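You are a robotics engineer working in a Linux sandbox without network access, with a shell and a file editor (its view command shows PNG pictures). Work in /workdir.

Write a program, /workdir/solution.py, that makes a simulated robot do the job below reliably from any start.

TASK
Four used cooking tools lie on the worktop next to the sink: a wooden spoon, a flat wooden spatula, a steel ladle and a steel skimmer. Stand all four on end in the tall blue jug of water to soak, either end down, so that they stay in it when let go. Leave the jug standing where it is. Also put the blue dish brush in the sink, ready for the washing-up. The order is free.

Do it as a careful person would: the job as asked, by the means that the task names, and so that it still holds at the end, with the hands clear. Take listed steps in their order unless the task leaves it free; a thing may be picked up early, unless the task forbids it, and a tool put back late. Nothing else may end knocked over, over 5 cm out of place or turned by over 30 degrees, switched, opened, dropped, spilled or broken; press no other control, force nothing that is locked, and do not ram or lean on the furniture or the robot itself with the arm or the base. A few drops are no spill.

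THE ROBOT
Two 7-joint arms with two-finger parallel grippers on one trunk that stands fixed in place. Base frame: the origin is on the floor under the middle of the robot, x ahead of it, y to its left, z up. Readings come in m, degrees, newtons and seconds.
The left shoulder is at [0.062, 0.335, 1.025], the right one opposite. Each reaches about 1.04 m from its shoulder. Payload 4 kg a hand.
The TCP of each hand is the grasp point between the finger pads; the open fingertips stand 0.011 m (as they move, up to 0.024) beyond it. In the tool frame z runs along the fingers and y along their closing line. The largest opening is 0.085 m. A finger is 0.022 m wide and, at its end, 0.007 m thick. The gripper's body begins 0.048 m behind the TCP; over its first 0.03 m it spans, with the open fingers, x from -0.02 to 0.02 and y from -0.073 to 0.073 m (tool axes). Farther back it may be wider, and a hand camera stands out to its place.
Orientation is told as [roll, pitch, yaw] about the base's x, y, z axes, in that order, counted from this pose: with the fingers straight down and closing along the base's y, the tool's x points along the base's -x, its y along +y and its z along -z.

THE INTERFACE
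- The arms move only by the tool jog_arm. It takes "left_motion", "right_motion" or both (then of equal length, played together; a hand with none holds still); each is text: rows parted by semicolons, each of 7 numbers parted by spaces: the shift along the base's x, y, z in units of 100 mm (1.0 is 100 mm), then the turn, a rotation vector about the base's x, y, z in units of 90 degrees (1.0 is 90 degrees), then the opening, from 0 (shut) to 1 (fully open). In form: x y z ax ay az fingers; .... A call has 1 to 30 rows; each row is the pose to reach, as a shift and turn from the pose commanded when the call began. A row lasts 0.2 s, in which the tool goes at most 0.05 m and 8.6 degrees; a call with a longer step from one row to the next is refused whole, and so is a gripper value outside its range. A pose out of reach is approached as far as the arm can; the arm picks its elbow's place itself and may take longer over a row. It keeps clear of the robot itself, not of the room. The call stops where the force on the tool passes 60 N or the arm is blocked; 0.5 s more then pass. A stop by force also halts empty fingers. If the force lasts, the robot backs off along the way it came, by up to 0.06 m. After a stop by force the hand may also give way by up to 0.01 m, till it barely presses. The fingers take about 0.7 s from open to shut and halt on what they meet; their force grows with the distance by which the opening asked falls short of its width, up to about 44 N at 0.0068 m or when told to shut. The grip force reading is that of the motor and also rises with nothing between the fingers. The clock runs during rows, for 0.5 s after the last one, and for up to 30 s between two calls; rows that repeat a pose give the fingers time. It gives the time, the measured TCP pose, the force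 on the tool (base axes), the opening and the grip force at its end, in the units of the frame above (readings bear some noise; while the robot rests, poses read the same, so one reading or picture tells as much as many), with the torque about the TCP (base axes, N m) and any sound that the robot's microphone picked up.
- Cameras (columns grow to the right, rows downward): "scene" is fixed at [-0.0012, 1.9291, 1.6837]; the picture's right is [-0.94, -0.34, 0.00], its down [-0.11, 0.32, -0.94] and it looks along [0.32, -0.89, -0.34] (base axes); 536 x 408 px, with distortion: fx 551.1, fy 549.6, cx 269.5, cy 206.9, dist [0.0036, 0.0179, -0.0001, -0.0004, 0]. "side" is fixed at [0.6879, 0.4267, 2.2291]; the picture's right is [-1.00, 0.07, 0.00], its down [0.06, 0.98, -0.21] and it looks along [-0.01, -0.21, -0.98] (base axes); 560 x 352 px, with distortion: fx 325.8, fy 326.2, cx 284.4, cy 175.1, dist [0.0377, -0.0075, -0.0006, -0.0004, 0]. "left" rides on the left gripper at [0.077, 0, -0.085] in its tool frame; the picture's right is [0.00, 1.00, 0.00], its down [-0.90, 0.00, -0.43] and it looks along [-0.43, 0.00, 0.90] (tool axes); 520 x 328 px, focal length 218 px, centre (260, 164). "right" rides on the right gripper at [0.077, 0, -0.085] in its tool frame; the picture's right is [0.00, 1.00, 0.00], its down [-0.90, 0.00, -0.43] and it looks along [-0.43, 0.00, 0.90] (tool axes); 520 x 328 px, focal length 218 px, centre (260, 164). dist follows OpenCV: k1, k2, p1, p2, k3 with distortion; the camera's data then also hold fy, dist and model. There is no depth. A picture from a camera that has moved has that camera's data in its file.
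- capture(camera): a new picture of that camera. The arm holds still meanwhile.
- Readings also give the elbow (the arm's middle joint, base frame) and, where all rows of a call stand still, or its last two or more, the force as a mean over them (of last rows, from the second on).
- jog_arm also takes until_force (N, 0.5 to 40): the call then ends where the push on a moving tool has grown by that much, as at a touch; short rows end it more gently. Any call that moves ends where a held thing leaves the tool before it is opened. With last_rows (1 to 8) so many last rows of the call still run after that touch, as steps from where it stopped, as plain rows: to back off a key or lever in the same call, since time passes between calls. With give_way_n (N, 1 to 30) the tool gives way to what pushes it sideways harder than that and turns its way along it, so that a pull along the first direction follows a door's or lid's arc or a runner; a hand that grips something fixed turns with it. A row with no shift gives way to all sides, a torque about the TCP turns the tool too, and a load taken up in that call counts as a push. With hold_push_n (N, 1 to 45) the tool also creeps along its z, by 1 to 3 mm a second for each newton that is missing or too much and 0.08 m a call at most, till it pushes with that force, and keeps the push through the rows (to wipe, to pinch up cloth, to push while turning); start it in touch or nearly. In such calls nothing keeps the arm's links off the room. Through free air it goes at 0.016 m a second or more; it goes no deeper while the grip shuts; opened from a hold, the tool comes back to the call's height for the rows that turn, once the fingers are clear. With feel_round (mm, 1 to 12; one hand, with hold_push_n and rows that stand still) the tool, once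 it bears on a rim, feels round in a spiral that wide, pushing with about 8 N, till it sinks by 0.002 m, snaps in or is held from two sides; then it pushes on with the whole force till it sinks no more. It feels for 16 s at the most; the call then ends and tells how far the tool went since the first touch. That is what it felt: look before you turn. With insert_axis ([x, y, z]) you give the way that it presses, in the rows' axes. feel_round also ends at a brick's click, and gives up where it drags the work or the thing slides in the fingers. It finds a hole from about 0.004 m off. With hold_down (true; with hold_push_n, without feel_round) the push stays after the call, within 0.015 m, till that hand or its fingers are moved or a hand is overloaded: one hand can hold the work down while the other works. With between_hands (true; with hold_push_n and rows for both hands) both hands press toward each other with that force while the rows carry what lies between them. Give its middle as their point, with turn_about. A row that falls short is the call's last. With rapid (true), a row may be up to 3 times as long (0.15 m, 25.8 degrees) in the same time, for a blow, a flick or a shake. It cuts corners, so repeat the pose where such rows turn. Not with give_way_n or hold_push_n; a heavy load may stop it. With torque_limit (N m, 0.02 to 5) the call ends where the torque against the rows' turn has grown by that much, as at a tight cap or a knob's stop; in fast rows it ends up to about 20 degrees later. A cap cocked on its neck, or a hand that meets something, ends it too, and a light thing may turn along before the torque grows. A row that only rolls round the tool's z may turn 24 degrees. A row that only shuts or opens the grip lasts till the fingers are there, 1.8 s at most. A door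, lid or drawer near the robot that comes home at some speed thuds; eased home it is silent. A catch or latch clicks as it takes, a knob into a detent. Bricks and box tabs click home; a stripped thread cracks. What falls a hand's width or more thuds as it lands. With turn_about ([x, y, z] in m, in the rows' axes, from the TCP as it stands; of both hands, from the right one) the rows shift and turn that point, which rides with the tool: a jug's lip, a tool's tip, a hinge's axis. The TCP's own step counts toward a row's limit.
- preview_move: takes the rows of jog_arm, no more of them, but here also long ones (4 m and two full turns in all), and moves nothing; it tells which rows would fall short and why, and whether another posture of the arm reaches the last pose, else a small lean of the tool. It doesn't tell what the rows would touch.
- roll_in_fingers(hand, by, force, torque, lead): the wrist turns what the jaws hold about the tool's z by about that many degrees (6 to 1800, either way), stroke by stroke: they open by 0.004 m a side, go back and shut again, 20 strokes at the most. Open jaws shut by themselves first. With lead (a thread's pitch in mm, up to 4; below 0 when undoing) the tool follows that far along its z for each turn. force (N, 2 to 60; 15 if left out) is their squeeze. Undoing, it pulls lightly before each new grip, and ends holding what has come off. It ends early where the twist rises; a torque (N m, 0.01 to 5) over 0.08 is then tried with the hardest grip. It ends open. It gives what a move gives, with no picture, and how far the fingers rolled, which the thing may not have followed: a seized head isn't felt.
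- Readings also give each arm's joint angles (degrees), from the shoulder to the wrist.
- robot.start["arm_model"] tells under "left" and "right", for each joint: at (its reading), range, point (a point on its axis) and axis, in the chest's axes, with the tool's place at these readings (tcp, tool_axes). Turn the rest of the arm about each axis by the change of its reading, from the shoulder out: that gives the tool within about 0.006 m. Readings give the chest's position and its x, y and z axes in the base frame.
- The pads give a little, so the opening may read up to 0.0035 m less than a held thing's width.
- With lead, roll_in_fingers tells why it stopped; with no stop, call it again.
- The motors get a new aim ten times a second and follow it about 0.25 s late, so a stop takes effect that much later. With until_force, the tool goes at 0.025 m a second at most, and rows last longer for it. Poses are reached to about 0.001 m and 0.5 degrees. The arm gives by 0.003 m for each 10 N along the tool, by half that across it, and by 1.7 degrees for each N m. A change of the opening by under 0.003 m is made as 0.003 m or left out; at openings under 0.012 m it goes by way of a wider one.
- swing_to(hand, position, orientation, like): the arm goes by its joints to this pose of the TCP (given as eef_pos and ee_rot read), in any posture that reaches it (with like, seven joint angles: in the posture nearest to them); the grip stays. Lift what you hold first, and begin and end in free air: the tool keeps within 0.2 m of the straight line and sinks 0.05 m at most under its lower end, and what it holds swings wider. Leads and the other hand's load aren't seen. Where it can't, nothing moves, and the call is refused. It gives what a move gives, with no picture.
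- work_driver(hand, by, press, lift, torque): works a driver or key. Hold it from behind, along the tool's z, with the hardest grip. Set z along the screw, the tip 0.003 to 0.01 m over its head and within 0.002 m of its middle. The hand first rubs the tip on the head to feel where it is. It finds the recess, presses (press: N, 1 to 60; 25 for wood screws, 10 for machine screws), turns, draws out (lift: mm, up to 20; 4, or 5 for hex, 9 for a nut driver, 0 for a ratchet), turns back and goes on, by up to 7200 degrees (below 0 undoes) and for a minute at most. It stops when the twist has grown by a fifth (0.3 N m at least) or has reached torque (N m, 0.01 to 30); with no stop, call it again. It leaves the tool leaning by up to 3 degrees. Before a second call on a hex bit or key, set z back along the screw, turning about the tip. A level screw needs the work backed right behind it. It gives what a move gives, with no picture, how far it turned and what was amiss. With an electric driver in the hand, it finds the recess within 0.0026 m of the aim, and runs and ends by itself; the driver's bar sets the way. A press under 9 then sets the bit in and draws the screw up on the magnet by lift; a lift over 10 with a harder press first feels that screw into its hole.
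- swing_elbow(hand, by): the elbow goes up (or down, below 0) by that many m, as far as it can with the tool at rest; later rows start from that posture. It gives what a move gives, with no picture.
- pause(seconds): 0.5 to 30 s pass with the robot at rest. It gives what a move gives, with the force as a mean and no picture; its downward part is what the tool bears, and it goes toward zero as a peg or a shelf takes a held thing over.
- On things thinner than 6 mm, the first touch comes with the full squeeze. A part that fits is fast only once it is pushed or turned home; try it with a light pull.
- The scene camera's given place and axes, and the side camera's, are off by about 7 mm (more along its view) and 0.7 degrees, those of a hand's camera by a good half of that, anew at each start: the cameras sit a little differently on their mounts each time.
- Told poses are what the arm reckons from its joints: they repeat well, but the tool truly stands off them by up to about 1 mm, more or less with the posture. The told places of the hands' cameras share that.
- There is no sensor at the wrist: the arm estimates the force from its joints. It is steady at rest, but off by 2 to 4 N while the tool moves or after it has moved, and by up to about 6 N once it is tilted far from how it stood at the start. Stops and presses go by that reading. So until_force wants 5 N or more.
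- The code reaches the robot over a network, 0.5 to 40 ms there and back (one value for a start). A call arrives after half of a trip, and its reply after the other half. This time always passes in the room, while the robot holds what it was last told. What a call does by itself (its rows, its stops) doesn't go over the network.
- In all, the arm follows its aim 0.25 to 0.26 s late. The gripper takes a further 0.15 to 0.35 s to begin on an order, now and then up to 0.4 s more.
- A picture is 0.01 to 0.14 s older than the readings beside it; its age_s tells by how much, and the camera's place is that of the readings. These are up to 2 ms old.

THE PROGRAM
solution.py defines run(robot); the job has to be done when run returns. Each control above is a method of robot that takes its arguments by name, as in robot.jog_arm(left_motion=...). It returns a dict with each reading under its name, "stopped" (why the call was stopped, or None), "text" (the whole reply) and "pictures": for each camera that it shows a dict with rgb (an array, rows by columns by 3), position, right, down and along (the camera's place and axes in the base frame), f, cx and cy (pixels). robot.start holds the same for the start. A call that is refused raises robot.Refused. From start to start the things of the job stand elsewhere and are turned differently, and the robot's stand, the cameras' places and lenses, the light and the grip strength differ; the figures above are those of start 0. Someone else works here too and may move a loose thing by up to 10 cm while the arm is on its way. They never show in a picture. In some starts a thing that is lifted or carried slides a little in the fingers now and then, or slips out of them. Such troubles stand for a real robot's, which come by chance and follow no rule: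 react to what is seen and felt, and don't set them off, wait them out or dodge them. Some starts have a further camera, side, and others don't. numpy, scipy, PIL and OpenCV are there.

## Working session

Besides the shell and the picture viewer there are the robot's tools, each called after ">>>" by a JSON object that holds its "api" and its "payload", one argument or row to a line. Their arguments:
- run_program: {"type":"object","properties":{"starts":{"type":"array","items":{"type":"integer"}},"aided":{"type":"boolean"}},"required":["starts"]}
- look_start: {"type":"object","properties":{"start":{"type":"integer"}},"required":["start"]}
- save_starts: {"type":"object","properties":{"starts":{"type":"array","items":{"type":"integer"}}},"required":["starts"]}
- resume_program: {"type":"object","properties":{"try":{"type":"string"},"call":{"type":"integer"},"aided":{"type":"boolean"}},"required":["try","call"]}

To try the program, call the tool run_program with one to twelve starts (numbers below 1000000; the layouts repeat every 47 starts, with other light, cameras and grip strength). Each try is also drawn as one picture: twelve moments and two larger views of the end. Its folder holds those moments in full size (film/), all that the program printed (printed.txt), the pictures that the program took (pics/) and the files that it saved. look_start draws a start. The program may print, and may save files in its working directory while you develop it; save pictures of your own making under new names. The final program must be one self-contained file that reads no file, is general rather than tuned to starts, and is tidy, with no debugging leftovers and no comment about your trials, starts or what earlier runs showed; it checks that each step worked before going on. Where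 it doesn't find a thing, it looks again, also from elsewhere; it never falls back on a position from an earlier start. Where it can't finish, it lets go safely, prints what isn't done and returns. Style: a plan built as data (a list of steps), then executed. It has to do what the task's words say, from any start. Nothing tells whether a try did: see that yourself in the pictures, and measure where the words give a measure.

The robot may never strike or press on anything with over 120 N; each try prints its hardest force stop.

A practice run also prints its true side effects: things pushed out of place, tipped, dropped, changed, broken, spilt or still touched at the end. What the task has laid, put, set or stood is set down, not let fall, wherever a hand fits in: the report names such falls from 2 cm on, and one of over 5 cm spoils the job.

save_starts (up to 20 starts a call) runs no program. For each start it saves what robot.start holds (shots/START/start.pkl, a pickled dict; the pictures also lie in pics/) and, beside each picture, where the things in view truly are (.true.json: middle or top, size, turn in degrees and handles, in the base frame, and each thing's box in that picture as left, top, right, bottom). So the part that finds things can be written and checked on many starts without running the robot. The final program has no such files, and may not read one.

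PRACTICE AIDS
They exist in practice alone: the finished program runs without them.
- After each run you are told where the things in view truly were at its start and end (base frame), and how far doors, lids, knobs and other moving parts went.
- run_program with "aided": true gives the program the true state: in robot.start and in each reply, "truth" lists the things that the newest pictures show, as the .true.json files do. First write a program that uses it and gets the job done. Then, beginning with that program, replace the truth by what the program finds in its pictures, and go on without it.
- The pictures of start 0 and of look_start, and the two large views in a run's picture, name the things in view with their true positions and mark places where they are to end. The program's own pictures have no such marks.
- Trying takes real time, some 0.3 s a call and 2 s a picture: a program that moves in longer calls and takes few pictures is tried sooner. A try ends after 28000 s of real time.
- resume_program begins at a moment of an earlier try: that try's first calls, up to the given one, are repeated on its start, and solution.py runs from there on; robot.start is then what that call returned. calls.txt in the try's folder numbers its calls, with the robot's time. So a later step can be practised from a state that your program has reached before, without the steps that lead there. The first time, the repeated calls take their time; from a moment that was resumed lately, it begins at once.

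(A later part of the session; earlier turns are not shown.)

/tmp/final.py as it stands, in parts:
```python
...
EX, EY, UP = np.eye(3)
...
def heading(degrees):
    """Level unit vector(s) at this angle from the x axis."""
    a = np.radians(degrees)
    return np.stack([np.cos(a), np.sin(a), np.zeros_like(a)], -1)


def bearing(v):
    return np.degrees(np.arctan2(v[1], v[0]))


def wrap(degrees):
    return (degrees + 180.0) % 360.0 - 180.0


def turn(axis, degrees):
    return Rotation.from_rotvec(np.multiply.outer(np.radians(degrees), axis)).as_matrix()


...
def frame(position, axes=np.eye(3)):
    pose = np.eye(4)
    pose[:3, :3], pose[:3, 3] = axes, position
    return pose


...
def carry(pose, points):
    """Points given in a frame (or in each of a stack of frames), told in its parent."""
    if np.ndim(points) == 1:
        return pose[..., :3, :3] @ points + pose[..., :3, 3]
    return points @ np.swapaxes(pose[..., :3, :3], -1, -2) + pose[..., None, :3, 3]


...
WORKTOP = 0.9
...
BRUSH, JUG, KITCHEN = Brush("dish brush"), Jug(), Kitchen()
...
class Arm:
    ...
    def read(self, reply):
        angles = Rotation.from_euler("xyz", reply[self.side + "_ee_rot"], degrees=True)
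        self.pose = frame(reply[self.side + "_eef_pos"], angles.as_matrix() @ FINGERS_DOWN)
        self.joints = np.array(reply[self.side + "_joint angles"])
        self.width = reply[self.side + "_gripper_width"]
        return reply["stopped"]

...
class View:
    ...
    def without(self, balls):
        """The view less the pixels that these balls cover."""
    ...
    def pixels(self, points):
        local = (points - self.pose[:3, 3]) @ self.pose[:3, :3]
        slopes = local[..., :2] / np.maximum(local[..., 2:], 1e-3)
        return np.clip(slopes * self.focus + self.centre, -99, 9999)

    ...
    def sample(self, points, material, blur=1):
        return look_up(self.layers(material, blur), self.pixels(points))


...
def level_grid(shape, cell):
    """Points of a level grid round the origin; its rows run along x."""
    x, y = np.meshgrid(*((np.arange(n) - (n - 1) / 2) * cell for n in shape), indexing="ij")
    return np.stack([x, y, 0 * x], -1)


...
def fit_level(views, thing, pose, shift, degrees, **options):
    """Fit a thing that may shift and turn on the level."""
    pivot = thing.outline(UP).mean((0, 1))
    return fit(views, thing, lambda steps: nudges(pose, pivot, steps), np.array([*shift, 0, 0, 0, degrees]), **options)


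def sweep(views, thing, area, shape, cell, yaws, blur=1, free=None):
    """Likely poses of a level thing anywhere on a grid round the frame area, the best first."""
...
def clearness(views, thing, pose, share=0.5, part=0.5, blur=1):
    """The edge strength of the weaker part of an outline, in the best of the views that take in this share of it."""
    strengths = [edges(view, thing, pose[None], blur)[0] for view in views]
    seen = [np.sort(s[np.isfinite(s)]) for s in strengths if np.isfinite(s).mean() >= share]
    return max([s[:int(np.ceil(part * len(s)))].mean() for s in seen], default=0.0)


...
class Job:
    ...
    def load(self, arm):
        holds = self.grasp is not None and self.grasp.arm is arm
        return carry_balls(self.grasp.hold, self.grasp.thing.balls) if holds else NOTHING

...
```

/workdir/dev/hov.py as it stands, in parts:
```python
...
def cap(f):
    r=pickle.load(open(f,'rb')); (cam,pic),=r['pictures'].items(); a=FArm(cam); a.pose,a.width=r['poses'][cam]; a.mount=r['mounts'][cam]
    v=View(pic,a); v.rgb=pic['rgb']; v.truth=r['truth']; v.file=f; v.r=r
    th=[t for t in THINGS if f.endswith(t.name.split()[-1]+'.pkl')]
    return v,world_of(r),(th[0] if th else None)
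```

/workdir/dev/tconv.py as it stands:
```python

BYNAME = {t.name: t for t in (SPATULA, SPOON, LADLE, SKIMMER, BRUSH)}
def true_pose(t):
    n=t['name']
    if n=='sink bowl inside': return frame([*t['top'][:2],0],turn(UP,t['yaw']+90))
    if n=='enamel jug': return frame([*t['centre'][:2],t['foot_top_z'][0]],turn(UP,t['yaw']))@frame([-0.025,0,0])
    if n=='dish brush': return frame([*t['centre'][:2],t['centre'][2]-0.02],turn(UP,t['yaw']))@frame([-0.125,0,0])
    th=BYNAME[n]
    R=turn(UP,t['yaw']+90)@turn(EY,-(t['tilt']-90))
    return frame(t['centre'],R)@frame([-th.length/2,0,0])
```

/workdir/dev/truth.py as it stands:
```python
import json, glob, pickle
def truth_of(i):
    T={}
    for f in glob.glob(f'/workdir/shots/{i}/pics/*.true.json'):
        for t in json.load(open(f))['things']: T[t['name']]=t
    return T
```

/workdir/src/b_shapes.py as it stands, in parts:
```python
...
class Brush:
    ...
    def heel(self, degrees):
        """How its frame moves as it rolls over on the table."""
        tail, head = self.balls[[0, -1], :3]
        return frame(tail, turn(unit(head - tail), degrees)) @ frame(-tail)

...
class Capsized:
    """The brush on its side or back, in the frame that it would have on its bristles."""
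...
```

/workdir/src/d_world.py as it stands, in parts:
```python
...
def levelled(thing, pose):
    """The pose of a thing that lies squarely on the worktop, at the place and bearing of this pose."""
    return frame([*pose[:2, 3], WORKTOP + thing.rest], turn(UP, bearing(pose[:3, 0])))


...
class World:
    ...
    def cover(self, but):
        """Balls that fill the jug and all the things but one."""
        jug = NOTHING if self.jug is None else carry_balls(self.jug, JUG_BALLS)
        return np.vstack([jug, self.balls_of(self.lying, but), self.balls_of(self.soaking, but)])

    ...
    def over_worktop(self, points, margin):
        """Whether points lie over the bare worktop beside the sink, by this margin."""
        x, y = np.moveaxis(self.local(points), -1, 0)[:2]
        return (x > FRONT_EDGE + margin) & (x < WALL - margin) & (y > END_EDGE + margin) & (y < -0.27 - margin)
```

```bash
cd /workdir && cat dev/hov.py dev/probe_tilt.py; python3 - <<'PY'
import pickle,numpy as np
R=pickle.load(open('/tmp/R.pkl','rb'))
print(len(R))
for r in R:
    if abs(r['roll'])>20: print(r['f'][5:],r['roll'],r['h'],'dyaw%.0f'%r['dyaw'],r['off'],'s0 %.2f c0 %.2f s1 %.2f s2 %.2f'%(r['s0'],r['c0'],r['s1'],r['s2']),r['h2'])
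PY
```

```text
exec(open('/workdir/dev/load.py').read())
def world_of(r):
    w=World(); W=r['world']; w.kitchen,w.jug,w.clutter=W['kitchen'],W['jug'],W['clutter']
    w.lying={BYNAME[n]:p for n,p in W['lying'].items()}; w.soaking={BYNAME[n]:p for n,p in W['soaking'].items()}; return w
def cap(f):
    r=pickle.load(open(f,'rb')); (cam,pic),=r['pictures'].items(); a=FArm(cam); a.pose,a.width=r['poses'][cam]; a.mount=r['mounts'][cam]
    v=View(pic,a); v.rgb=pic['rgb']; v.truth=r['truth']; v.file=f; v.r=r
    th=[t for t in THINGS if f.endswith(t.name.split()[-1]+'.pkl')]
    return v,world_of(r),(th[0] if th else None)

def see(tag):
    r=SPY.r.capture(camera='scene'); b=[t for t in r['truth'] if t['name']=='dish brush']
    if not b: r=SPY.r.capture(camera=SPY.job.busy.side); b=[t for t in r['truth'] if t['name']=='dish brush']
    a=SPY.job.busy
    if b:
        t=b[0]; y=np.cross(UP,heading(float(t['yaw']))); sg=np.sign((np.array(t['handles'][0])-t['centre'])@y)
        log('     TILT',tag,sg*t['tilt'],'z',t['centre'][2],'w',a.width,'hand roll %.0f'%np.degrees(np.arctan2(a.pose[:3,2]@y,-a.pose[2,2])))
spy(Job,'take',lambda r,dt,s,g: see('lifted'))
spy(Job,'let_go',lambda r,dt,s,o: see('open'),lambda s,o: see('down'))
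spy(Job,'set_down',lambda r,dt,s,o: see('back'))
PLAN[:]=[PLAN[0],PLAN[1],PLAN[-1]]
153
023_start73/cap_011_look_brush.pkl -142.0 -102 dyaw-176 [-30.   2.  -2.] s0 0.23 c0 0.22 s1 0.46 s2 0.45 -102
023_start73/cap_016_look_brush.pkl -142.0 -102 dyaw-177 [-30.  -1.  -2.] s0 0.23 c0 0.19 s1 0.46 s2 0.45 -138
023_start73/cap_018_look_brush.pkl -142.0 -102 dyaw-177 [-30.  -1.  -2.] s0 0.24 c0 0.22 s1 0.46 s2 0.45 -138
023_start73/cap_027_look_brush.pkl -142.0 -102 dyaw-177 [-33.  -2.  -2.] s0 0.23 c0 0.19 s1 0.46 s2 0.45 -138
027_start47/cap_015_look_brush.pkl 138.0 138 dyaw-5 [4. 1. 1.] s0 0.21 c0 0.14 s1 0.47 s2 0.46 102
027_start47/cap_017_look_brush.pkl 138.0 138 dyaw-5 [3. 1. 1.] s0 0.20 c0 0.13 s1 0.47 s2 0.46 102
031_start13/cap_030_look_brush.pkl 138.0 138 dyaw-4 [ 0. -0.  1.] s0 0.23 c0 0.21 s1 0.44 s2 0.34 102
031_start13/cap_032_look_brush.pkl 138.0 138 dyaw-4 [0. 0. 1.] s0 0.23 c0 0.23 s1 0.46 s2 0.37 -102
031_start13/cap_033_look_brush.pkl 138.0 138 dyaw-4 [6. 2. 1.] s0 0.19 c0 0.09 s1 0.48 s2 0.39 102
031_start13/cap_035_look_brush.pkl 138.0 138 dyaw-4 [5. 2. 1.] s0 0.19 c0 0.08 s1 0.47 s2 0.34 102
031_start13/cap_040_look_brush.pkl 138.0 138 dyaw-4 [2. 2. 1.] s0 0.22 c0 0.18 s1 0.43 s2 0.35 102
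031_start13/cap_042_look_brush.pkl 138.0 138 dyaw-4 [ 8. -0.  1.] s0 0.18 c0 0.06 s1 0.47 s2 0.35 -102
031_start13/cap_047_look_brush.pkl 138.0 138 dyaw-4 [5. 2. 1.] s0 0.18 c0 0.09 s1 0.47 s2 0.34 102
031_start13/cap_048_look_brush.pkl 138.0 138 dyaw-3 [7. 2. 1.] s0 0.22 c0 0.19 s1 0.44 s2 0.36 -102
031_start13/cap_050_look_brush.pkl 138.0 138 dyaw-4 [ 9. -0.  1.] s0 0.19 c0 0.28 s1 0.38 s2 0.36 102
031_start13/cap_052_look_brush.pkl 138.0 138 dyaw-4 [ 5. -1.  1.] s0 0.23 c0 0.25 s1 0.47 s2 0.45 102
031_start9/cap_024_look_brush.pkl 145.0 102 dyaw177 [-13.  -2.   1.] s0 0.15 c0 0.07 s1 0.34 s2 0.34 138
031_start9/cap_026_look_brush.pkl 145.0 138 dyaw-4 [25. -1.  3.] s0 0.14 c0 0.10 s1 0.34 s2 0.32 102
031_start9/cap_028_look_brush.pkl 145.0 102 dyaw-1 [ 3. -3.  1.] s0 0.14 c0 0.13 s1 0.32 s2 0.31 138
031_start9/cap_029_look_brush.pkl 138.0 102 dyaw-2 [ 4. -2. -1.] s0 0.19 c0 0.20 s1 0.42 s2 0.42 138
031_start9/cap_031_look_brush.pkl 138.0 102 dyaw-2 [ 4. -2. -1.] s0 0.18 c0 0.17 s1 0.43 s2 0.41 138
031_start9/cap_033_look_brush.pkl 138.0 102 dyaw-2 [ 4. -2. -1.] s0 0.16 c0 0.10 s1 0.42 s2 0.39 138
031_start9/cap_034_look_brush.pkl 138.0 102 dyaw-2 [ 6. -2. -1.] s0 0.18 c0 0.07 s1 0.43 s2 0.39 -102
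031_start9/cap_036_look_brush.pkl 138.0 102 dyaw-3 [ 7. -2. -1.] s0 0.16 c0 0.09 s1 0.42 s2 0.40 -102
031_start9/cap_037_look_brush.pkl 138.0 102 dyaw-2 [ 6. -3. -1.] s0 0.16 c0 0.12 s1 0.42 s2 0.38 -102
031_start9/cap_039_look_brush.pkl 138.0 138 dyaw-4 [7. 1. 1.] s0 0.18 c0 0.18 s1 0.42 s2 0.40 102
031_start9/cap_040_look_brush.pkl 138.0 102 dyaw-2 [ 6. -2. -1.] s0 0.15 c0 0.14 s1 0.41 s2 0.38 -102
032_start47/cap_006_near.pkl 138.0 138 dyaw-5 [11.  1.  1.] s0 0.19 c0 0.11 s1 0.47 s2 0.47 102
032_start47/cap_009_look_brush.pkl 138.0 138 dyaw-5 [4. 3. 1.] s0 0.15 c0 0.06 s1 0.45 s2 0.45 102
032_start47/cap_011_look_brush.pkl -142.0 -138 dyaw2 [8. 0. 0.] s0 0.38 c0 0.45 s1 0.44 s2 0.39 -102
032_start47/cap_013_look_brush.pkl 138.0 138 dyaw-5 [7. 2. 1.] s0 0.16 c0 0.09 s1 0.48 s2 0.47 102
032_start47/cap_019_look_brush.pkl -142.0 -138 dyaw4 [ 6. -3.  0.] s0 0.18 c0 0.10 s1 0.44 s2 0.33 102
032_start47/cap_021_look_brush.pkl -142.0 -138 dyaw4 [ 5. -3.  0.] s0 0.18 c0 0.10 s1 0.44 s2 0.33 -102
032_start47/cap_022_look_brush.pkl 138.0 138 dyaw-3 [ 6. -1.  1.] s0 0.18 c0 0.14 s1 0.42 s2 0.34 102
032_start47/cap_024_look_brush.pkl 138.0 138 dyaw-3 [ 8. -0.  1.] s0 0.28 c0 0.28 s1 0.46 s2 0.36 102
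032_start47/cap_026_look_brush.pkl 100.0 102 dyaw-5 [3. 2. 3.] s0 0.23 c0 0.19 s1 0.49 s2 0.38 102
032_start47/cap_028_look_brush.pkl -142.0 -138 dyaw4 [ 6. -2.  0.] s0 0.22 c0 0.17 s1 0.47 s2 0.42 -102
032_start47/cap_030_look_brush.pkl -142.0 -138 dyaw3 [ 1. -0.  0.] s0 0.26 c0 0.37 s1 0.46 s2 0.42 -102
032_start47/cap_036_look_brush.pkl -169.0 -138 dyaw-2 [16.  3.  1.] s0 0.31 c0 0.57 s1 0.37 s2 0.30 138
032_start47/cap_038_look_brush.pkl -169.0 -138 dyaw-1 [7. 2. 1.] s0 0.32 c0 0.32 s1 0.46 s2 0.40 138
033_start9/cap_006_near.pkl 145.0 138 dyaw-4 [11.  5.  3.] s0 0.22 c0 0.13 s1 0.48 s2 0.48 102
033_start9/cap_009_look_brush.pkl 145.0 138 dyaw-3 [18. -1.  3.] s0 0.17 c0 0.14 s1 0.33 s2 0.32 102
033_start9/cap_011_look_brush.pkl 96.0 102 dyaw-5 [8. 1. 3.] s0 0.11 c0 0.01 s1 0.43 s2 0.36 102
033_start9/cap_016_look_brush.pkl 96.0 102 dyaw-5 [6. 1. 3.] s0 0.10 c0 0.01 s1 0.42 s2 0.35 102
033_start9/cap_018_look_brush.pkl 96.0 102 dyaw-5 [6. 1. 3.] s0 0.09 c0 0.01 s1 0.41 s2 0.34 102
033_start9/cap_019_look_brush.pkl 138.0 138 dyaw-3 [6. 1. 1.] s0 0.19 c0 0.16 s1 0.42 s2 0.40 102
033_start9/cap_021_look_brush.pkl 138.0 102 dyaw-1 [ 5. -3. -1.] s0 0.15 c0 0.11 s1 0.41 s2 0.38 -102
033_start9/cap_023_look_brush.pkl 138.0 102 dyaw-2 [ 4. -1. -1.] s0 0.12 c0 0.09 s1 0.39 s2 0.36 138
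033_start9/cap_024_look_brush.pkl -142.0 -138 dyaw4 [ 6. -1.  0.] s0 0.17 c0 0.12 s1 0.42 s2 0.39 -102
033_start9/cap_026_look_brush.pkl -142.0 -138 dyaw3 [ 7. -1.  0.] s0 0.16 c0 0.09 s1 0.41 s2 0.34 138
033_start9/cap_027_look_brush.pkl -142.0 -138 dyaw3 [9. 0. 0.] s0 0.22 c0 0.23 s1 0.44 s2 0.41 -102
033_start9/cap_029_look_brush.pkl -142.0 -138 dyaw3 [9. 0. 0.] s0 0.23 c0 0.23 s1 0.44 s2 0.42 -102
033_start9/cap_030_look_brush.pkl 138.0 138 dyaw-4 [7. 3. 1.] s0 0.18 c0 0.08 s1 0.46 s2 0.42 102
034_start11/cap_006_near.pkl -100.0 -102 dyaw6 [-0.  1.  2.] s0 0.11 c0 0.06 s1 0.35 s2 0.33 -102
034_start11/cap_009_look_brush.pkl -100.0 -102 dyaw6 [ 8. -2.  2.] s0 0.12 c0 0.03 s1 0.44 s2 0.35 -102
034_start11/cap_014_look_brush.pkl -100.0 -102 dyaw6 [ 9. -3.  2.] s0 0.11 c0 0.04 s1 0.45 s2 0.35 -102
034_start11/cap_016_look_brush.pkl -100.0 -102 dyaw6 [ 7. -2.  2.] s0 0.10 c0 0.01 s1 0.44 s2 0.35 -102
034_start11/cap_021_look_brush.pkl -100.0 -102 dyaw6 [ 7. -3.  2.] s0 0.10 c0 0.01 s1 0.44 s2 0.35 -102
034_start11/cap_022_look_brush.pkl -104.0 -102 dyaw5 [ 8. -3.  2.] s0 0.11 c0 0.01 s1 0.44 s2 0.34 -102
034_start11/cap_027_look_brush.pkl -104.0 -102 dyaw5 [ 7. -3.  2.] s0 0.11 c0 0.01 s1 0.44 s2 0.37 -102
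034_start11/cap_029_look_brush.pkl -104.0 -102 dyaw5 [ 7. -3.  2.] s0 0.11 c0 0.01 s1 0.44 s2 0.36 -102
034_start11/cap_034_look_brush.pkl -104.0 -102 dyaw5 [ 7. -3.  2.] s0 0.11 c0 0.01 s1 0.45 s2 0.37 -102
034_start11/cap_035_look_brush.pkl -100.0 -102 dyaw5 [ 9. -3.  2.] s0 0.11 c0 0.00 s1 0.43 s2 0.33 -102
034_start11/cap_040_look_brush.pkl -100.0 -102 dyaw5 [ 9. -3.  2.] s0 0.11 c0 0.01 s1 0.43 s2 0.35 -102
034_start11/cap_042_look_brush.pkl -100.0 -102 dyaw5 [ 8. -3.  2.] s0 0.11 c0 0.01 s1 0.44 s2 0.35 -102
034_start11/cap_047_look_brush.pkl -100.0 -102 dyaw5 [ 8. -3.  2.] s0 0.11 c0 0.01 s1 0.43 s2 0.35 -102
035_start9/cap_006_near.pkl 145.0 138 dyaw-4 [12.  4.  3.] s0 0.23 c0 0.14 s1 0.50 s2 0.50 102
035_start9/cap_009_look_brush.pkl 145.0 138 dyaw-4 [21. -1.  3.] s0 0.17 c0 0.14 s1 0.33 s2 0.32 102
035_start9/cap_011_look_brush.pkl -142.0 -138 dyaw4 [ 5. -1.  0.] s0 0.18 c0 0.08 s1 0.45 s2 0.40 -102
035_start9/cap_013_look_brush.pkl -142.0 -138 dyaw3 [ 4. -1.  0.] s0 0.18 c0 0.08 s1 0.45 s2 0.38 -102
035_start9/cap_018_look_brush.pkl -104.0 -102 dyaw5 [11. -1.  2.] s0 0.12 c0 0.03 s1 0.45 s2 0.36 -102
```

```bash
cd /workdir && for r in 032_start47 033_start9 034_start11 035_start9; do echo == $r; grep -E "TILT|move|taken|TROUBLE|still" runs/$r/log.txt | cut -c1-150 | head -48; done
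```

```text
== 032_start47
  16    99 p8     move brush left [ 0.16  1.    0.   24.    0.  ] relay to [-0.003 -0.295  0.91 ] heel 120->120 8.5s
  19   128 p9     move brush left [ 0.16  1.    0.   24.    0.  ] relay to [ 0.16  -0.496  0.909] heel 120->68 3.9s
  22   136 p10    still True [ 8. -1. -1.] yaw1 tilt138
  26   145 p10  TROUBLE in advance the fingers missed the dish brush
  27   146 p10    move brush left [ 0.16  1.    0.   24.    0.  ] relay to [-0.005 -0.295  0.91 ] heel 120->120 8.5s
  30   158 p11    move brush left [ 0.16  1.   10.   24.    0.  ]  0.3s
  33   163 p12    still True [ 6.  4. -8.] yaw-0 tilt142
  37   172 p12  TROUBLE in advance the fingers missed the dish brush
  38   174 p12    move brush left [ 0.16  1.   10.   24.    0.  ]  0.3s
  41   177 p13    move brush left [ 0.16  1.   35.    8.   30.  ] relay to [-0.074 -0.613  0.909] heel 120->68 5.1s
  44   187 p14    still True [ 7. -1. -1.] yaw1 tilt138
  48   196 p14    taken w 0.0128 46.3
  50   201 p14     REFUSED swing_to it found no way there; nothing moved [ 19.  37. -16.  90. -99. -48.  14.] [ 10.6  49.7  -8.4  58.8 -61.5   8.5  36
  51   204 p14  TROUBLE in lay the dish brush slipped out of the fingers
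  51   204 p14  TROUBLE in advance the dish brush slipped out of the fingers
  61   226 p18    move brush right [ 0.14  1.   45.    0.    0.  ] relay to [-0.08 -0.65  0.91] heel -120->-120 4.7s
  63   240 p19    move brush right [ 0.14  1.   45.    0.    0.  ] relay to [-0.075 -0.622  0.909] heel -120->-68 4.0s
  66   248 p20    still False [ 6.  2. -1.] yaw1 tilt142
  66   248 p20  TROUBLE in advance the dish brush is not where it was
  66   248 p20    move brush right [ 0.14  1.   45.    0.    0.  ] relay to [-0.082 -0.649  0.91 ] heel -120->-120 4.6s
  69   257 p21    move brush right [ 0.14  1.   45.    0.    0.  ] relay to [-0.075 -0.621  0.909] heel -120->-68 4.0s
  75   275 p21    taken w 0.0172 45.9
  83   290 p21    move brush left [ 0.16  1.   30.   -8.    0.  ]  0.3s
  87   301 p22    move brush left [ 0.14  1.   10.   -8.    0.  ] relay to [-0.073 -0.584  0.909] heel 120->68 4.2s
  90   310 p23    still True [2. 0. 0.] yaw-1 tilt138
  94   319 p23    taken w 0.0181 45.8
  96   321 p23     REFUSED swing_to it found no way there; nothing moved [  -0.   39.    0.   95.   77.  -31. -140.] [ -7.1  50.4 -25.   46.   23.8  4
 102   335 p23    move brush left [ 0.16  1.   20.   -8.    0.  ]  0.3s
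 109   346 p24    move brush left [ 0.14  1.   15.   -8.    0.  ] relay to [-0.039 -0.571  0.909] heel 120->68 4.0s
 112   355 p25    still True [7. 0. 1.] yaw-1 tilt138
 116   364 p25    taken w 0.0189 45.5
 125   381 p25    move brush left [ 0.16  1.   20.   -8.    0.  ]  0.3s
 129   390 p26    move brush left [ 0.14  1.   10.   -8.    0.  ] relay to [-0.046 -0.526  0.909] heel 120->68 4.2s
 132   400 p27    still True [ 3.  2. -5.] yaw2 tilt100
 136   408 p27    taken w 0.0132 45.7
 145   426 p27    move brush left [ 0.15  1.   10.   -8.    0.  ]  0.3s
 149   435 p28    move brush left [ 0.16  1.    5.   -8.    0.  ] relay to [-0.068 -0.371  0.909] heel -120->-68 3.8s
 152   444 p29    still True [ 5.  2. -1.] yaw0 tilt142
 156   453 p29    taken w 0.0147 45.5
 165   469 p29    move brush left [ 0.15  1.   20.    0.    0.  ]  0.3s
 169   476 p30    move brush left [ 0.16  1.   20.    8.    0.  ]  0.3s
 172   480 p31    still True [ 3. -0. -8.] yaw-5 tilt142
 176   489 p31    taken w 0.016 46.1
 177   491 p31  TROUBLE in advance the dish brush slipped out of the fingers
 188   514 p35    move brush left [ 0.16  1.   20.    8.    0.  ]  0.3s
 192   527 p36    move brush left [ 0.16  1.   20.    8.    0.  ]  0.3s
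 195   532 p37    still False [ 5.  2. -7.] yaw-0 tilt169
 195   532 p37  TROUBLE in advance the dish brush is not where it was
== 033_start9
  16   288 p8     move brush right [0.16 1.   0.   0.   0.  ] relay to [-0.06  -0.462  0.91 ] heel 120->120 7.3s
  18   310 p9     move brush right [0.16 1.   0.   0.   0.  ] relay to [-0.07  -0.468  0.909] heel 120->68 4.0s
  21   319 p10    still True [18.  2.  2.] yaw-1 tilt145
  25   328 p10    taken w 0.0172 51.2
  33   342 p10    move brush right [0.16 1.   0.   0.   0.  ]  0.3s
  45   365 p15    move brush right [0.16 1.   0.   0.   0.  ] relay to [ 0.098 -0.322  0.91 ] heel 120->120 7.1s
  48   385 p16    move brush right [0.16 1.   0.   0.   0.  ] relay to [ 0.183 -0.318  0.909] heel 120->68 3.5s
  51   393 p17    still False [-23.   6.  -3.] yaw0 tilt96
  51   393 p17  TROUBLE in advance the dish brush is not where it was
  51   393 p17    move brush right [0.16 1.   0.   0.   0.  ] relay to [ 0.1   -0.323  0.91 ] heel 120->120 6.8s
  54   403 p18    move brush right [0.16 1.   0.   0.   0.  ] relay to [ 0.183 -0.318  0.909] heel 120->68 3.6s
  60   419 p18    taken w 0.016 51.6
  67   434 p18    move brush right [0.16 1.   0.   0.   0.  ]  0.3s
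  72   443 p19    move brush right [ 0.16  1.   10.    0.    0.  ] relay to [-0.063 -0.526  0.909] heel 120->68 3.5s
  76   459 p20    still True [ 5. -1. -1.] yaw-0 tilt138
  80   468 p20    taken w 0.0152 51.9
  89   484 p20    move brush right [0.16 1.   0.   0.   0.  ]  0.3s
  93   490 p21    move brush right [0.16 1.   0.   0.   0.  ] relay to [-0.056 -0.589  0.909] heel 120->68 3.6s
  96   498 p22    still False [ 5. -0.  1.] yaw-1 tilt138
  96   498 p22  TROUBLE in advance the dish brush is not where it was
  96   498 p22    move brush right [0.16 1.   0.   0.   0.  ] relay to [-0.056 -0.589  0.91 ] heel 120->120 6.8s
  99   508 p23    move brush right [0.16 1.   0.   0.   0.  ] relay to [-0.056 -0.588  0.909] heel 120->68 3.4s
 105   524 p23    taken w 0.0152 52.1
 114   538 p23    move brush right [0.16 1.   0.   0.   0.  ]  0.3s
 118   545 p24    move brush right [0.16 1.   0.   0.   0.  ] relay to [-0.04  -0.384  0.909] heel -120->-68 3.6s
 121   553 p25    still False [ 5.  2. -0.] yaw0 tilt142
 121   553 p25  TROUBLE in advance the dish brush is not where it was
 122   554 p25    move brush right [0.16 1.   0.   0.   0.  ] relay to [-0.056 -0.589  0.91 ] heel -120->-120 6.9s
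 125   564 p26    move brush right [0.16 1.   0.   0.   0.  ] relay to [-0.059 -0.421  0.909] heel -120->-68 3.6s
 131   580 p26    taken w 0.0152 51.9
 138   594 p26    move brush right [0.16 1.   0.   0.   0.  ]  0.3s
 142   601 p27    move brush right [0.16 1.   0.   0.   0.  ] relay to [-0.051 -0.402  0.909] heel -120->-68 3.4s
 145   608 p28    still False [10.  0.  3.] yaw1 tilt142
 145   608 p28  TROUBLE in advance the dish brush is not where it was
 145   608 p28    move brush right [0.16 1.   0.   0.   0.  ] relay to [-0.052 -0.402  0.91 ] heel -120->-120 6.9s
 148   619 p29    move brush right [0.16 1.   0.   0.   0.  ] relay to [-0.051 -0.402  0.909] heel -120->-68 3.5s
 154   635 p29    taken w 0.0152 52.1
 162   650 p29    move brush right [0.16 1.   0.   0.   0.  ]  0.3s
 169   661 p30    move brush right [0.16 1.   0.   0.   0.  ] relay to [-0.054 -0.406  0.91 ] heel 120->120 9.9s
 172   675 p31    still False [ 8. -2. -1.] yaw0 tilt138
 172   675 p31  TROUBLE in advance the dish brush is not where it was
== 034_start11
  17   109 p8     move brush right [0.16 1.   0.   0.   0.  ]  0.4s
  29   153 p13    move brush right [0.16 1.   0.   0.   0.  ]  0.4s
  32   167 p14    move brush right [0.16 1.   0.   0.   0.  ]  0.4s
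  35   172 p15    still False [ 4.  0. -4.] yaw-3 tilt100
  35   172 p15  TROUBLE in advance the dish brush is not where it was
  35   172 p15    move brush right [0.16 1.   0.   0.   0.  ]  0.4s
  47   198 p20    move brush right [0.16 1.   0.   0.   0.  ]  0.4s
  50   210 p21    move brush right [0.16 1.   0.   0.   0.  ]  0.4s
  56   222 p21  TROUBLE in advance the fingers missed the dish brush
  57   224 p21    move brush right [0.16 1.   0.   0.   0.  ]  0.5s
  69   250 p26    move brush right [0.16 1.   0.   0.   0.  ]  0.4s
  72   262 p27    move brush right [0.16 1.   0.   0.   0.  ]  0.4s
  75   267 p28    still False [-1.  0. -4.] yaw-4 tilt104
  75   267 p28  TROUBLE in advance the dish brush is not where it was
  75   267 p28    move brush right [0.16 1.   0.   0.   0.  ]  0.4s
  87   293 p33    move brush right [0.16 1.   0.   0.   0.  ]  0.3s
  90   305 p34    move brush right [0.16 1.   0.   0.   0.  ]  0.4s
  96   317 p34  TROUBLE in advance the fingers missed the dish brush
  97   319 p34    move brush right [0.16 1.   0.   0.   0.  ]  0.5s
 109   344 p39    move brush right [0.16 1.   0.   0.   0.  ]  0.4s
 112   357 p40    move brush right [0.16 1.   0.   0.   0.  ]  0.5s
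 115   362 p41    still False [-1. -0. -4.] yaw-5 tilt100
 115   362 p41  TROUBLE in advance the dish brush is not where it was
 115   362 p41    move brush right [0.16 1.   0.   0.   0.  ]  0.4s
 127   388 p46    move brush right [0.16 1.   0.   0.   0.  ]  0.4s
 130   401 p47    move brush right [0.16 1.   0.   0.   0.  ]  0.4s
 136   413 p47  TROUBLE in advance the fingers missed the dish brush
== 035_start9
  16   288 p8     move brush right [0.16 1.   0.   0.   0.  ] relay to [-0.06  -0.464  0.91 ] heel 120->120 6.1s
  18   306 p9     move brush right [0.16 1.   0.   0.   0.  ] relay to [-0.069 -0.468  0.909] heel 120->68 3.3s
  21   314 p10    still True [18.  2.  2.] yaw-1 tilt145
  25   323 p10    taken w 0.0172 50.8
  25   323 p10       TILT lifted 144.0 z 0.959 w 0.0172 hand roll -0
  31   333 p10       TILT down 90.0 z 0.932 w 0.0172 hand roll -51
  32   334 p10       TILT open -142.0 z 0.912 w 0.0344 hand roll -51
  33   336 p10       TILT back -142.0 z 0.912 w 0.0344 hand roll -51
  33   336 p10    move brush right [0.16 1.   0.   0.   0.  ]  0.2s
  37   342 p11    move brush right [0.16 1.   0.   0.   0.  ] relay to [-0.059 -0.42   0.909] heel -120->-68 3.2s
  40   351 p12    still False [ 4.  2. -0.] yaw-0 tilt142
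  40   351 p12  TROUBLE in advance the dish brush is not where it was
  40   351 p12    move brush right [0.16 1.   0.   0.   0.  ] relay to [-0.041 -0.53   0.91 ] heel -120->-120 7.5s
  43   362 p13    move brush right [0.16 1.   0.   0.   0.  ] relay to [-0.058 -0.418  0.909] heel -120->-68 3.7s
  49   379 p13  TROUBLE in advance the dish brush slipped out of the fingers
  49   379 p13       TILT down -101.0 z 0.916 w 0.0 hand roll 0
  50   381 p13       TILT open -104.0 z 0.916 w 0.04 hand roll 0
  59   395 p17    move brush right [0.16 1.   0.   0.   0.  ] relay to [-0.054 -0.594  0.91 ] heel -120->-120 9.3s
  61   412 p18    move brush right [0.16 1.   0.   0.   0.  ] relay to [-0.043 -0.389  0.909] heel -120->-68 4.4s
  64   421 p19    still False [-1. -1. -4.] yaw-2 tilt104
  64   421 p19  TROUBLE in advance the dish brush is not where it was
```

```bash
cd /workdir && cat dev/load.py; cat > /tmp/crop.py <<'PY'
exec(open('/workdir/dev/hov.py').read())
fs=['023_start73/cap_011_look_brush.pkl','027_start47/cap_015_look_brush.pkl','031_start13/cap_033_look_brush.pkl','031_start9/cap_031_look_brush.pkl','031_start9/cap_024_look_brush.pkl','033_start9/cap_011_look_brush.pkl','034_start11/cap_014_look_brush.pkl','032_start47/cap_026_look_brush.pkl']
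ims=[]
for f in fs:
    v,w,th=cap('runs/'+f); t=v.truth['dish brush']; c=np.array(t['centre'])
    im=cv2.resize(v.rgb,None,fx=2,fy=2,interpolation=cv2.INTER_CUBIC); u,q=(2*v.pixels(c)).astype(int)
    ims.append(np.pad(im,((250,250),(250,250),(0,0)))[max(q,0):q+500,max(u,0)+50:u+450])
cv2.imwrite('/tmp/crops.png',np.vstack([np.hstack(ims[:4]),np.hstack(ims[4:])])[...,::-1])
PY
python3 /tmp/crop.py
```

```text
import sys,time,glob,pickle; sys.path.insert(0,'/workdir/dev')
from truth import *
for f in sorted(glob.glob('/workdir/src/[a-h]_*.py'))+['/workdir/dev/tconv.py']: exec(compile(open(f).read(),f,'exec'))
np.set_printoptions(precision=3,suppress=True,linewidth=200)
class F: pass
def fake(i):
    r=F(); r.start=pickle.load(open(f'/workdir/shots/{i%47}/start.pkl','rb')); return r
class FArm:
    def __init__(s,side): s.side=side; s.mount=np.eye(4); s.width=0.085
def load_views(pattern,arms=None):
    arms=arms or {s:FArm(s) for s in ('left','right')}; out=[]
    for f in sorted(glob.glob(pattern)):
        r=pickle.load(open(f,'rb')); (cam,pic),=r['pictures'].items()
        arm=arms.get(cam)
        if arm: arm.pose,arm.width=r['poses'][cam]
        v=View(pic,arm); v.rgb=pic['rgb']; v.truth=r.get('truth'); v.tag=r['tag']; v.file=f; v.cam=cam
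        if arm: v.tcp,v.width=r['poses'][cam]
        out.append(v)
    return out
def grid(ims,cols,out='/tmp/m.png',sc=1):
    h=max(i.shape[0] for i in ims); w=max(i.shape[1] for i in ims); L=[]
    for i in ims:
        if i.ndim==2: i=np.dstack([i]*3)
        c=np.zeros((h,w,3),np.uint8); c[:i.shape[0],:i.shape[1]]=np.nan_to_num(i).clip(0,255); L.append(c)
    while len(L)%cols: L.append(np.zeros_like(L[0]))
    m=np.vstack([np.hstack(L[r:r+cols]) for r in range(0,len(L),cols)])[...,::-1]
    cv2.imwrite(out,cv2.resize(m,None,fx=sc,fy=sc,interpolation=cv2.INTER_AREA if sc<1 else cv2.INTER_CUBIC))
STARTS=(0,1,3,4,5,7,9,11,13,17,22,24)
def calibrated(pattern):
    vs=load_views(pattern); T=vs[0].truth; K=true_pose(T['sink bowl inside'])
    spots=carry(K,np.array([[x,y,WORKTOP] for x in np.arange(-0.25,0.3,0.05) for y in np.arange(-0.95,-0.3,0.05)]))
    for a in {v.arm for v in vs if v.arm}:
        own=[v for v in vs if v.arm is a and v.tag.split('_')[0] in ('far','near','look','hover')][:9]; calibrate(a,[(a,b,speck_pairs(a,b,spots)) for a,b in itertools.combinations(own,2)])
    return vs,T,K
def perr(P,Q,pt=np.zeros(3)):
    d=np.linalg.inv(Q)@P; return np.r_[(carry(d,pt)-pt)[:2]*1000,bearing(d[:3,0])]
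def draw(v,thing,P,im=None,col=(255,0,0),sc=1):
    if im is None: im=cv2.resize(v.rgb,None,fx=sc,fy=sc,interpolation=cv2.INTER_CUBIC)
    for u,w in v.pixels(carry(P,thing.outline(carry(np.linalg.inv(P),v.pose[:3,3])).reshape(-1,3))):
        cv2.circle(im,(int(round((u+.5)*sc-.5)),int(round((w+.5)*sc-.5))),0 if sc<2 else 1,col,-1)
    return im
```

View /tmp/crops.png

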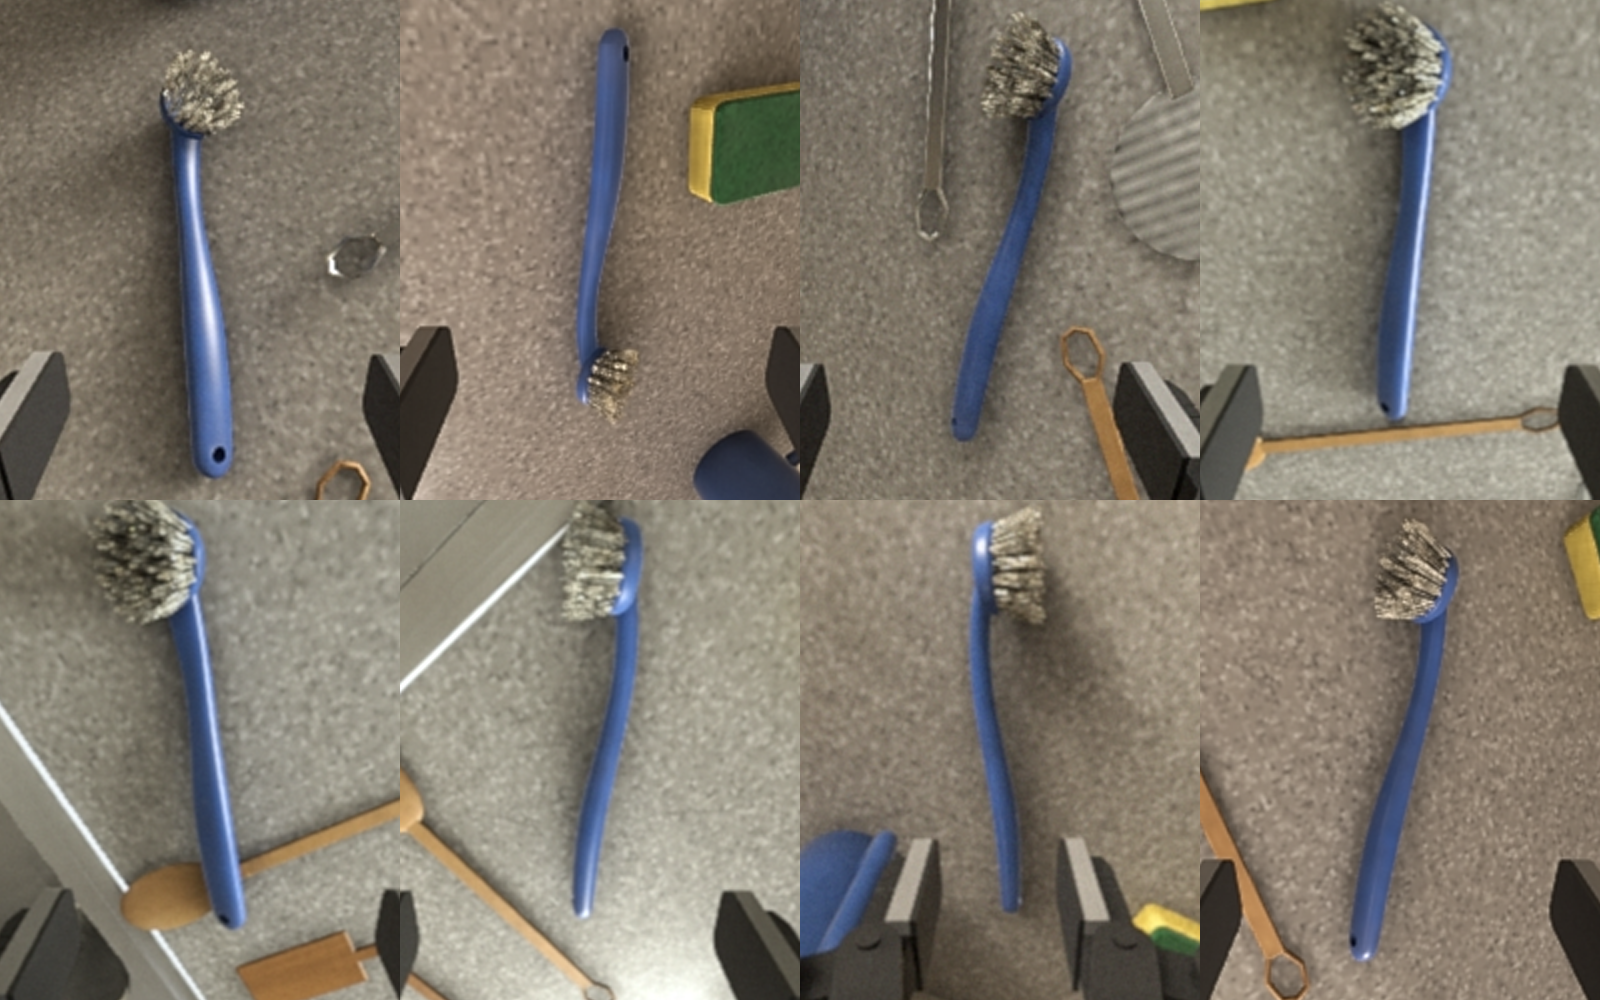

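```bash
cd /workdir && cat > dev/caps2.py <<'PY'
exec(open('/workdir/dev/hov.py').read())
from multiprocessing import Pool
def true_brush(t):
    c=np.array(t['centre']); h=np.array(t['handles'][0]); x=heading(float(t['yaw'])); y=np.cross(UP,x)
    return c,x,(np.sign((h-c)@y) or 1)*t['tilt']
def grain(views,P):
    patch=carry(P,np.array([0.225,0,0.01]))+level_grid((14,14),0.002)
    steps=np.abs(np.diff([view.sample(patch,'grey')[...,0] for view in views],axis=1))
    return np.median(np.nan_to_num(steps),axis=(1,2)).max()
def grain2(views,P):
    patch=carry(P,np.array([0.225,0,0.01]))+level_grid((14,14),0.002)@levelled(BRUSH,P)[:3,:3].T
    steps=np.abs(np.diff([view.sample(patch,'grey')[...,0] for view in views],axis=1))
    return np.median(np.nan_to_num(steps),axis=(1,2)).max()
def one(a):
    global TH
    f,TH=a
    v,w,th=cap(f); t=v.truth.get('dish brush')
    if t is None or t['centre'][2]>0.93 or t['centre'][2]<0.9 or w.kitchen is None: return None
    c,x,roll=true_brush(t); u=v.pixels(c)
    if not(60<u[0]<460 and 40<u[1]<280): return None
    views=[v.without(w.cover(BRUSH))]
    area = w.kitchen @ frame([0, -0.63, WORKTOP])
    g=sweep(views, BRUSH, area, (380, 440), 0.002, np.arange(0, 360, 3), free=lambda grid: w.over_worktop(grid, -0.06))[:5]
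    line,s0=max([fit_level(views,BRUSH,p,(0.012,0.004),1.5) for p in g],key=lambda r:r[1])
    ends = line, line @ frame(BRUSH.length * EX, turn(UP, 180))
    fits=[]
    for end in ends:
        for h in (138,102,-102,-138):
            P,s=fit_level(views, Capsized(h), end, (0.025, 0.008), 3, blurs=(4, 3, 2, 2, 1, 1)); Q=P@BRUSH.heel(h)
            fits.append(dict(h=h,s=s,g=grain(views,Q),g2=grain2(views,Q),c2=clearness(views,Capsized(h),P,blur=2),dyaw=wrap(bearing(P[:3,0])-t['yaw']),off=np.round(1000*P[:3,:3].T@(c-carry(Q,np.array([0.125,0,0.02]))))))
    return dict(f=f,roll=roll,s0=s0,c0=clearness(views,BRUSH,line),fits=fits)
if __name__=='__main__':
    fs=sorted(glob.glob('runs/03[1-5]_*/cap_*look*')+glob.glob('runs/03[1-5]_*/cap_*pic*')+glob.glob('runs/02[347]_*/cap_*look_brush*')+glob.glob('runs/03[2-5]_*/cap_006*')+glob.glob('runs/027_*/cap_006*'))
    for th in map(float,sys.argv[1:]):
        R=[r for r in Pool().map(one,[(f,th) for f in fs]) if r]; pickle.dump(R,open('/tmp/R%g.pkl'%th,'wb'))
PY
time OMP_NUM_THREADS=1 python3 dev/caps2.py 0.006 0.0075
```

```text
real	2m33.088s
user	4m37.288s
sys	0m19.929s
```

```bash
cd /workdir && cat > /tmp/an.py <<'PY'
import pickle,numpy as np
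for th in ('0.006','0.0075'):
    R=pickle.load(open('/tmp/R%s.pkl'%th,'rb'))
    for key,k in (('g',0),('g',1),('g2',0.5),('g2',1),('g2',2)):
      for bias in (0,0.03):
        bad=[];st={}
        for r in R:
            b=max(r['fits'],key=lambda f:f['s']+k*f[key]+bias*(abs(f['h'])>120)); r['b']=b
            cl='up' if abs(r['roll'])<20 else 'side' if abs(r['roll'])<115 else 'back'
            st.setdefault(cl,[]).append((b['s']-r['s0'],r['c0'],b[key],b['c2']))
            if cl!='up' and abs(r['roll'])<160 and (abs(b['h']-r['roll'])>20 or abs(b['dyaw'])>10): bad.append((r['f'][5:24],r['roll'],b['h'],round(b['dyaw'])))
        print(th,key,k,bias,len(bad),bad[:4])
    for cl,v in st.items(): print(cl,len(v),np.percentile(v,[0,10,50,90,100],axis=0).T.round(2).tolist())
PY
python3 /tmp/an.py
```

```text
0.006 g 0 0 14 [('023_start73/cap_011', np.float64(-142.0), -102, 1), ('023_start73/cap_018', np.float64(-142.0), -102, -176), ('023_start73/cap_027', np.float64(-142.0), -102, -176), ('031_start9/cap_028_', np.float64(145.0), 102, -1)]
0.006 g 0 0.03 7 [('031_start9/cap_033_', np.float64(138.0), 102, -2), ('031_start9/cap_034_', np.float64(138.0), 102, -2), ('031_start9/cap_036_', np.float64(138.0), 102, -2), ('031_start9/cap_037_', np.float64(138.0), 102, -2)]
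0.006 g 1 0 9 [('023_start73/cap_011', np.float64(-142.0), -102, 1), ('027_start47/cap_015', np.float64(138.0), 102, -4), ('031_start9/cap_028_', np.float64(145.0), 102, -1), ('031_start9/cap_034_', np.float64(138.0), 102, -2)]
0.006 g 1 0.03 4 [('023_start73/cap_011', np.float64(-142.0), -102, 1), ('031_start9/cap_028_', np.float64(145.0), 102, -1), ('031_start9/cap_036_', np.float64(138.0), 102, -2), ('035_start9/cap_009_', np.float64(145.0), 102, -1)]
0.006 g2 0.5 0 14 [('023_start73/cap_011', np.float64(-142.0), -102, 1), ('027_start47/cap_017', np.float64(138.0), 102, -4), ('031_start9/cap_024_', np.float64(145.0), 102, -2), ('031_start9/cap_028_', np.float64(145.0), 102, -1)]
0.006 g2 0.5 0.03 3 [('031_start9/cap_028_', np.float64(145.0), 102, -1), ('031_start9/cap_033_', np.float64(138.0), 102, -2), ('031_start9/cap_037_', np.float64(138.0), 102, -2)]
0.006 g2 1 0 11 [('023_start73/cap_011', np.float64(-142.0), -102, 1), ('027_start47/cap_017', np.float64(138.0), 102, -4), ('031_start9/cap_024_', np.float64(145.0), 102, -2), ('031_start9/cap_028_', np.float64(145.0), 102, -1)]
0.006 g2 1 0.03 3 [('031_start9/cap_024_', np.float64(145.0), 102, -2), ('031_start9/cap_028_', np.float64(145.0), 102, -1), ('031_start9/cap_033_', np.float64(138.0), 102, -2)]
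0.006 g2 2 0 10 [('027_start47/cap_017', np.float64(138.0), 102, -4), ('031_start13/cap_050', np.float64(138.0), -102, 171), ('031_start9/cap_024_', np.float64(145.0), 102, -2), ('031_start9/cap_028_', np.float64(145.0), 102, -1)]
0.006 g2 2 0.03 5 [('031_start13/cap_050', np.float64(138.0), -102, 171), ('031_start9/cap_024_', np.float64(145.0), 102, -2), ('031_start9/cap_028_', np.float64(145.0), 102, -1), ('031_start9/cap_033_', np.float64(138.0), 102, -2)]
up 82 [[-0.1, -0.05, -0.01, 0.03, 0.08], [0.46, 0.53, 0.6, 0.66, 0.67], [0.0, 0.01, 0.02, 0.04, 0.07], [0.54, 0.62, 0.68, 0.71, 0.74]]
back 53 [[0.06, 0.17, 0.23, 0.28, 0.32], [0.06, 0.08, 0.14, 0.27, 0.57], [0.0, 0.07, 0.16, 0.22, 0.31], [0.48, 0.55, 0.66, 0.71, 0.76]]
side 18 [[0.26, 0.31, 0.34, 0.36, 0.36], [0.0, 0.01, 0.01, 0.04, 0.19], [0.05, 0.07, 0.15, 0.19, 0.2], [0.66, 0.7, 0.71, 0.73, 0.75]]
0.0075 g 0 0 19 [('023_start73/cap_011', np.float64(-142.0), -102, -176), ('023_start73/cap_016', np.float64(-142.0), -102, -177), ('023_start73/cap_018', np.float64(-142.0), -102, -177), ('023_start73/cap_027', np.float64(-142.0), -102, -177)]
0.0075 g 0 0.03 7 [('031_start9/cap_033_', np.float64(138.0), 102, -3), ('031_start9/cap_034_', np.float64(138.0), 102, -2), ('031_start9/cap_036_', np.float64(138.0), 102, -3), ('031_start9/cap_037_', np.float64(138.0), 102, -3)]
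0.0075 g 1 0 12 [('023_start73/cap_011', np.float64(-142.0), -102, 2), ('031_start9/cap_029_', np.float64(138.0), 102, -3), ('031_start9/cap_031_', np.float64(138.0), 102, -3), ('031_start9/cap_033_', np.float64(138.0), 102, -3)]
0.0075 g 1 0.03 5 [('031_start9/cap_034_', np.float64(138.0), 102, -2), ('031_start9/cap_036_', np.float64(138.0), 102, -3), ('031_start9/cap_037_', np.float64(138.0), 102, -3), ('031_start9/cap_040_', np.float64(138.0), 102, -3)]
0.0075 g2 0.5 0 13 [('023_start73/cap_011', np.float64(-142.0), -102, 2), ('023_start73/cap_016', np.float64(-142.0), -102, 2), ('031_start9/cap_029_', np.float64(138.0), 102, -3), ('031_start9/cap_033_', np.float64(138.0), 102, -3)]
0.0075 g2 0.5 0.03 6 [('031_start9/cap_034_', np.float64(138.0), 102, -2), ('031_start9/cap_036_', np.float64(138.0), 102, -3), ('031_start9/cap_037_', np.float64(138.0), 102, -3), ('031_start9/cap_040_', np.float64(138.0), 102, -3)]
0.0075 g2 1 0 12 [('023_start73/cap_011', np.float64(-142.0), -102, 2), ('023_start73/cap_016', np.float64(-142.0), -102, 2), ('027_start47/cap_017', np.float64(138.0), 102, -4), ('031_start9/cap_033_', np.float64(138.0), 102, -3)]
0.0075 g2 1 0.03 6 [('031_start9/cap_034_', np.float64(138.0), 102, -2), ('031_start9/cap_036_', np.float64(138.0), 102, -3), ('031_start9/cap_037_', np.float64(138.0), 102, -3), ('031_start9/cap_040_', np.float64(138.0), 102, -3)]
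0.0075 g2 2 0 12 [('023_start73/cap_011', np.float64(-142.0), -102, 2), ('023_start73/cap_016', np.float64(-142.0), -102, 2), ('027_start47/cap_017', np.float64(138.0), 102, -4), ('031_start13/cap_050', np.float64(138.0), -138, 171)]
0.0075 g2 2 0.03 7 [('031_start13/cap_050', np.float64(138.0), -138, 171), ('031_start9/cap_036_', np.float64(138.0), 102, -3), ('031_start9/cap_037_', np.float64(138.0), 102, -3), ('031_start9/cap_040_', np.float64(138.0), 102, -3)]
up 82 [[-0.09, -0.06, -0.01, 0.03, 0.09], [0.46, 0.53, 0.6, 0.66, 0.67], [0.0, 0.01, 0.03, 0.05, 0.07], [0.57, 0.62, 0.67, 0.71, 0.73]]
back 53 [[0.05, 0.15, 0.23, 0.27, 0.29], [0.06, 0.08, 0.14, 0.27, 0.57], [0.0, 0.07, 0.16, 0.22, 0.33], [0.52, 0.57, 0.66, 0.7, 0.76]]
side 18 [[0.19, 0.23, 0.25, 0.26, 0.26], [0.0, 0.01, 0.01, 0.04, 0.19], [0.05, 0.06, 0.13, 0.16, 0.19], [0.55, 0.57, 0.61, 0.66, 0.71]]
```

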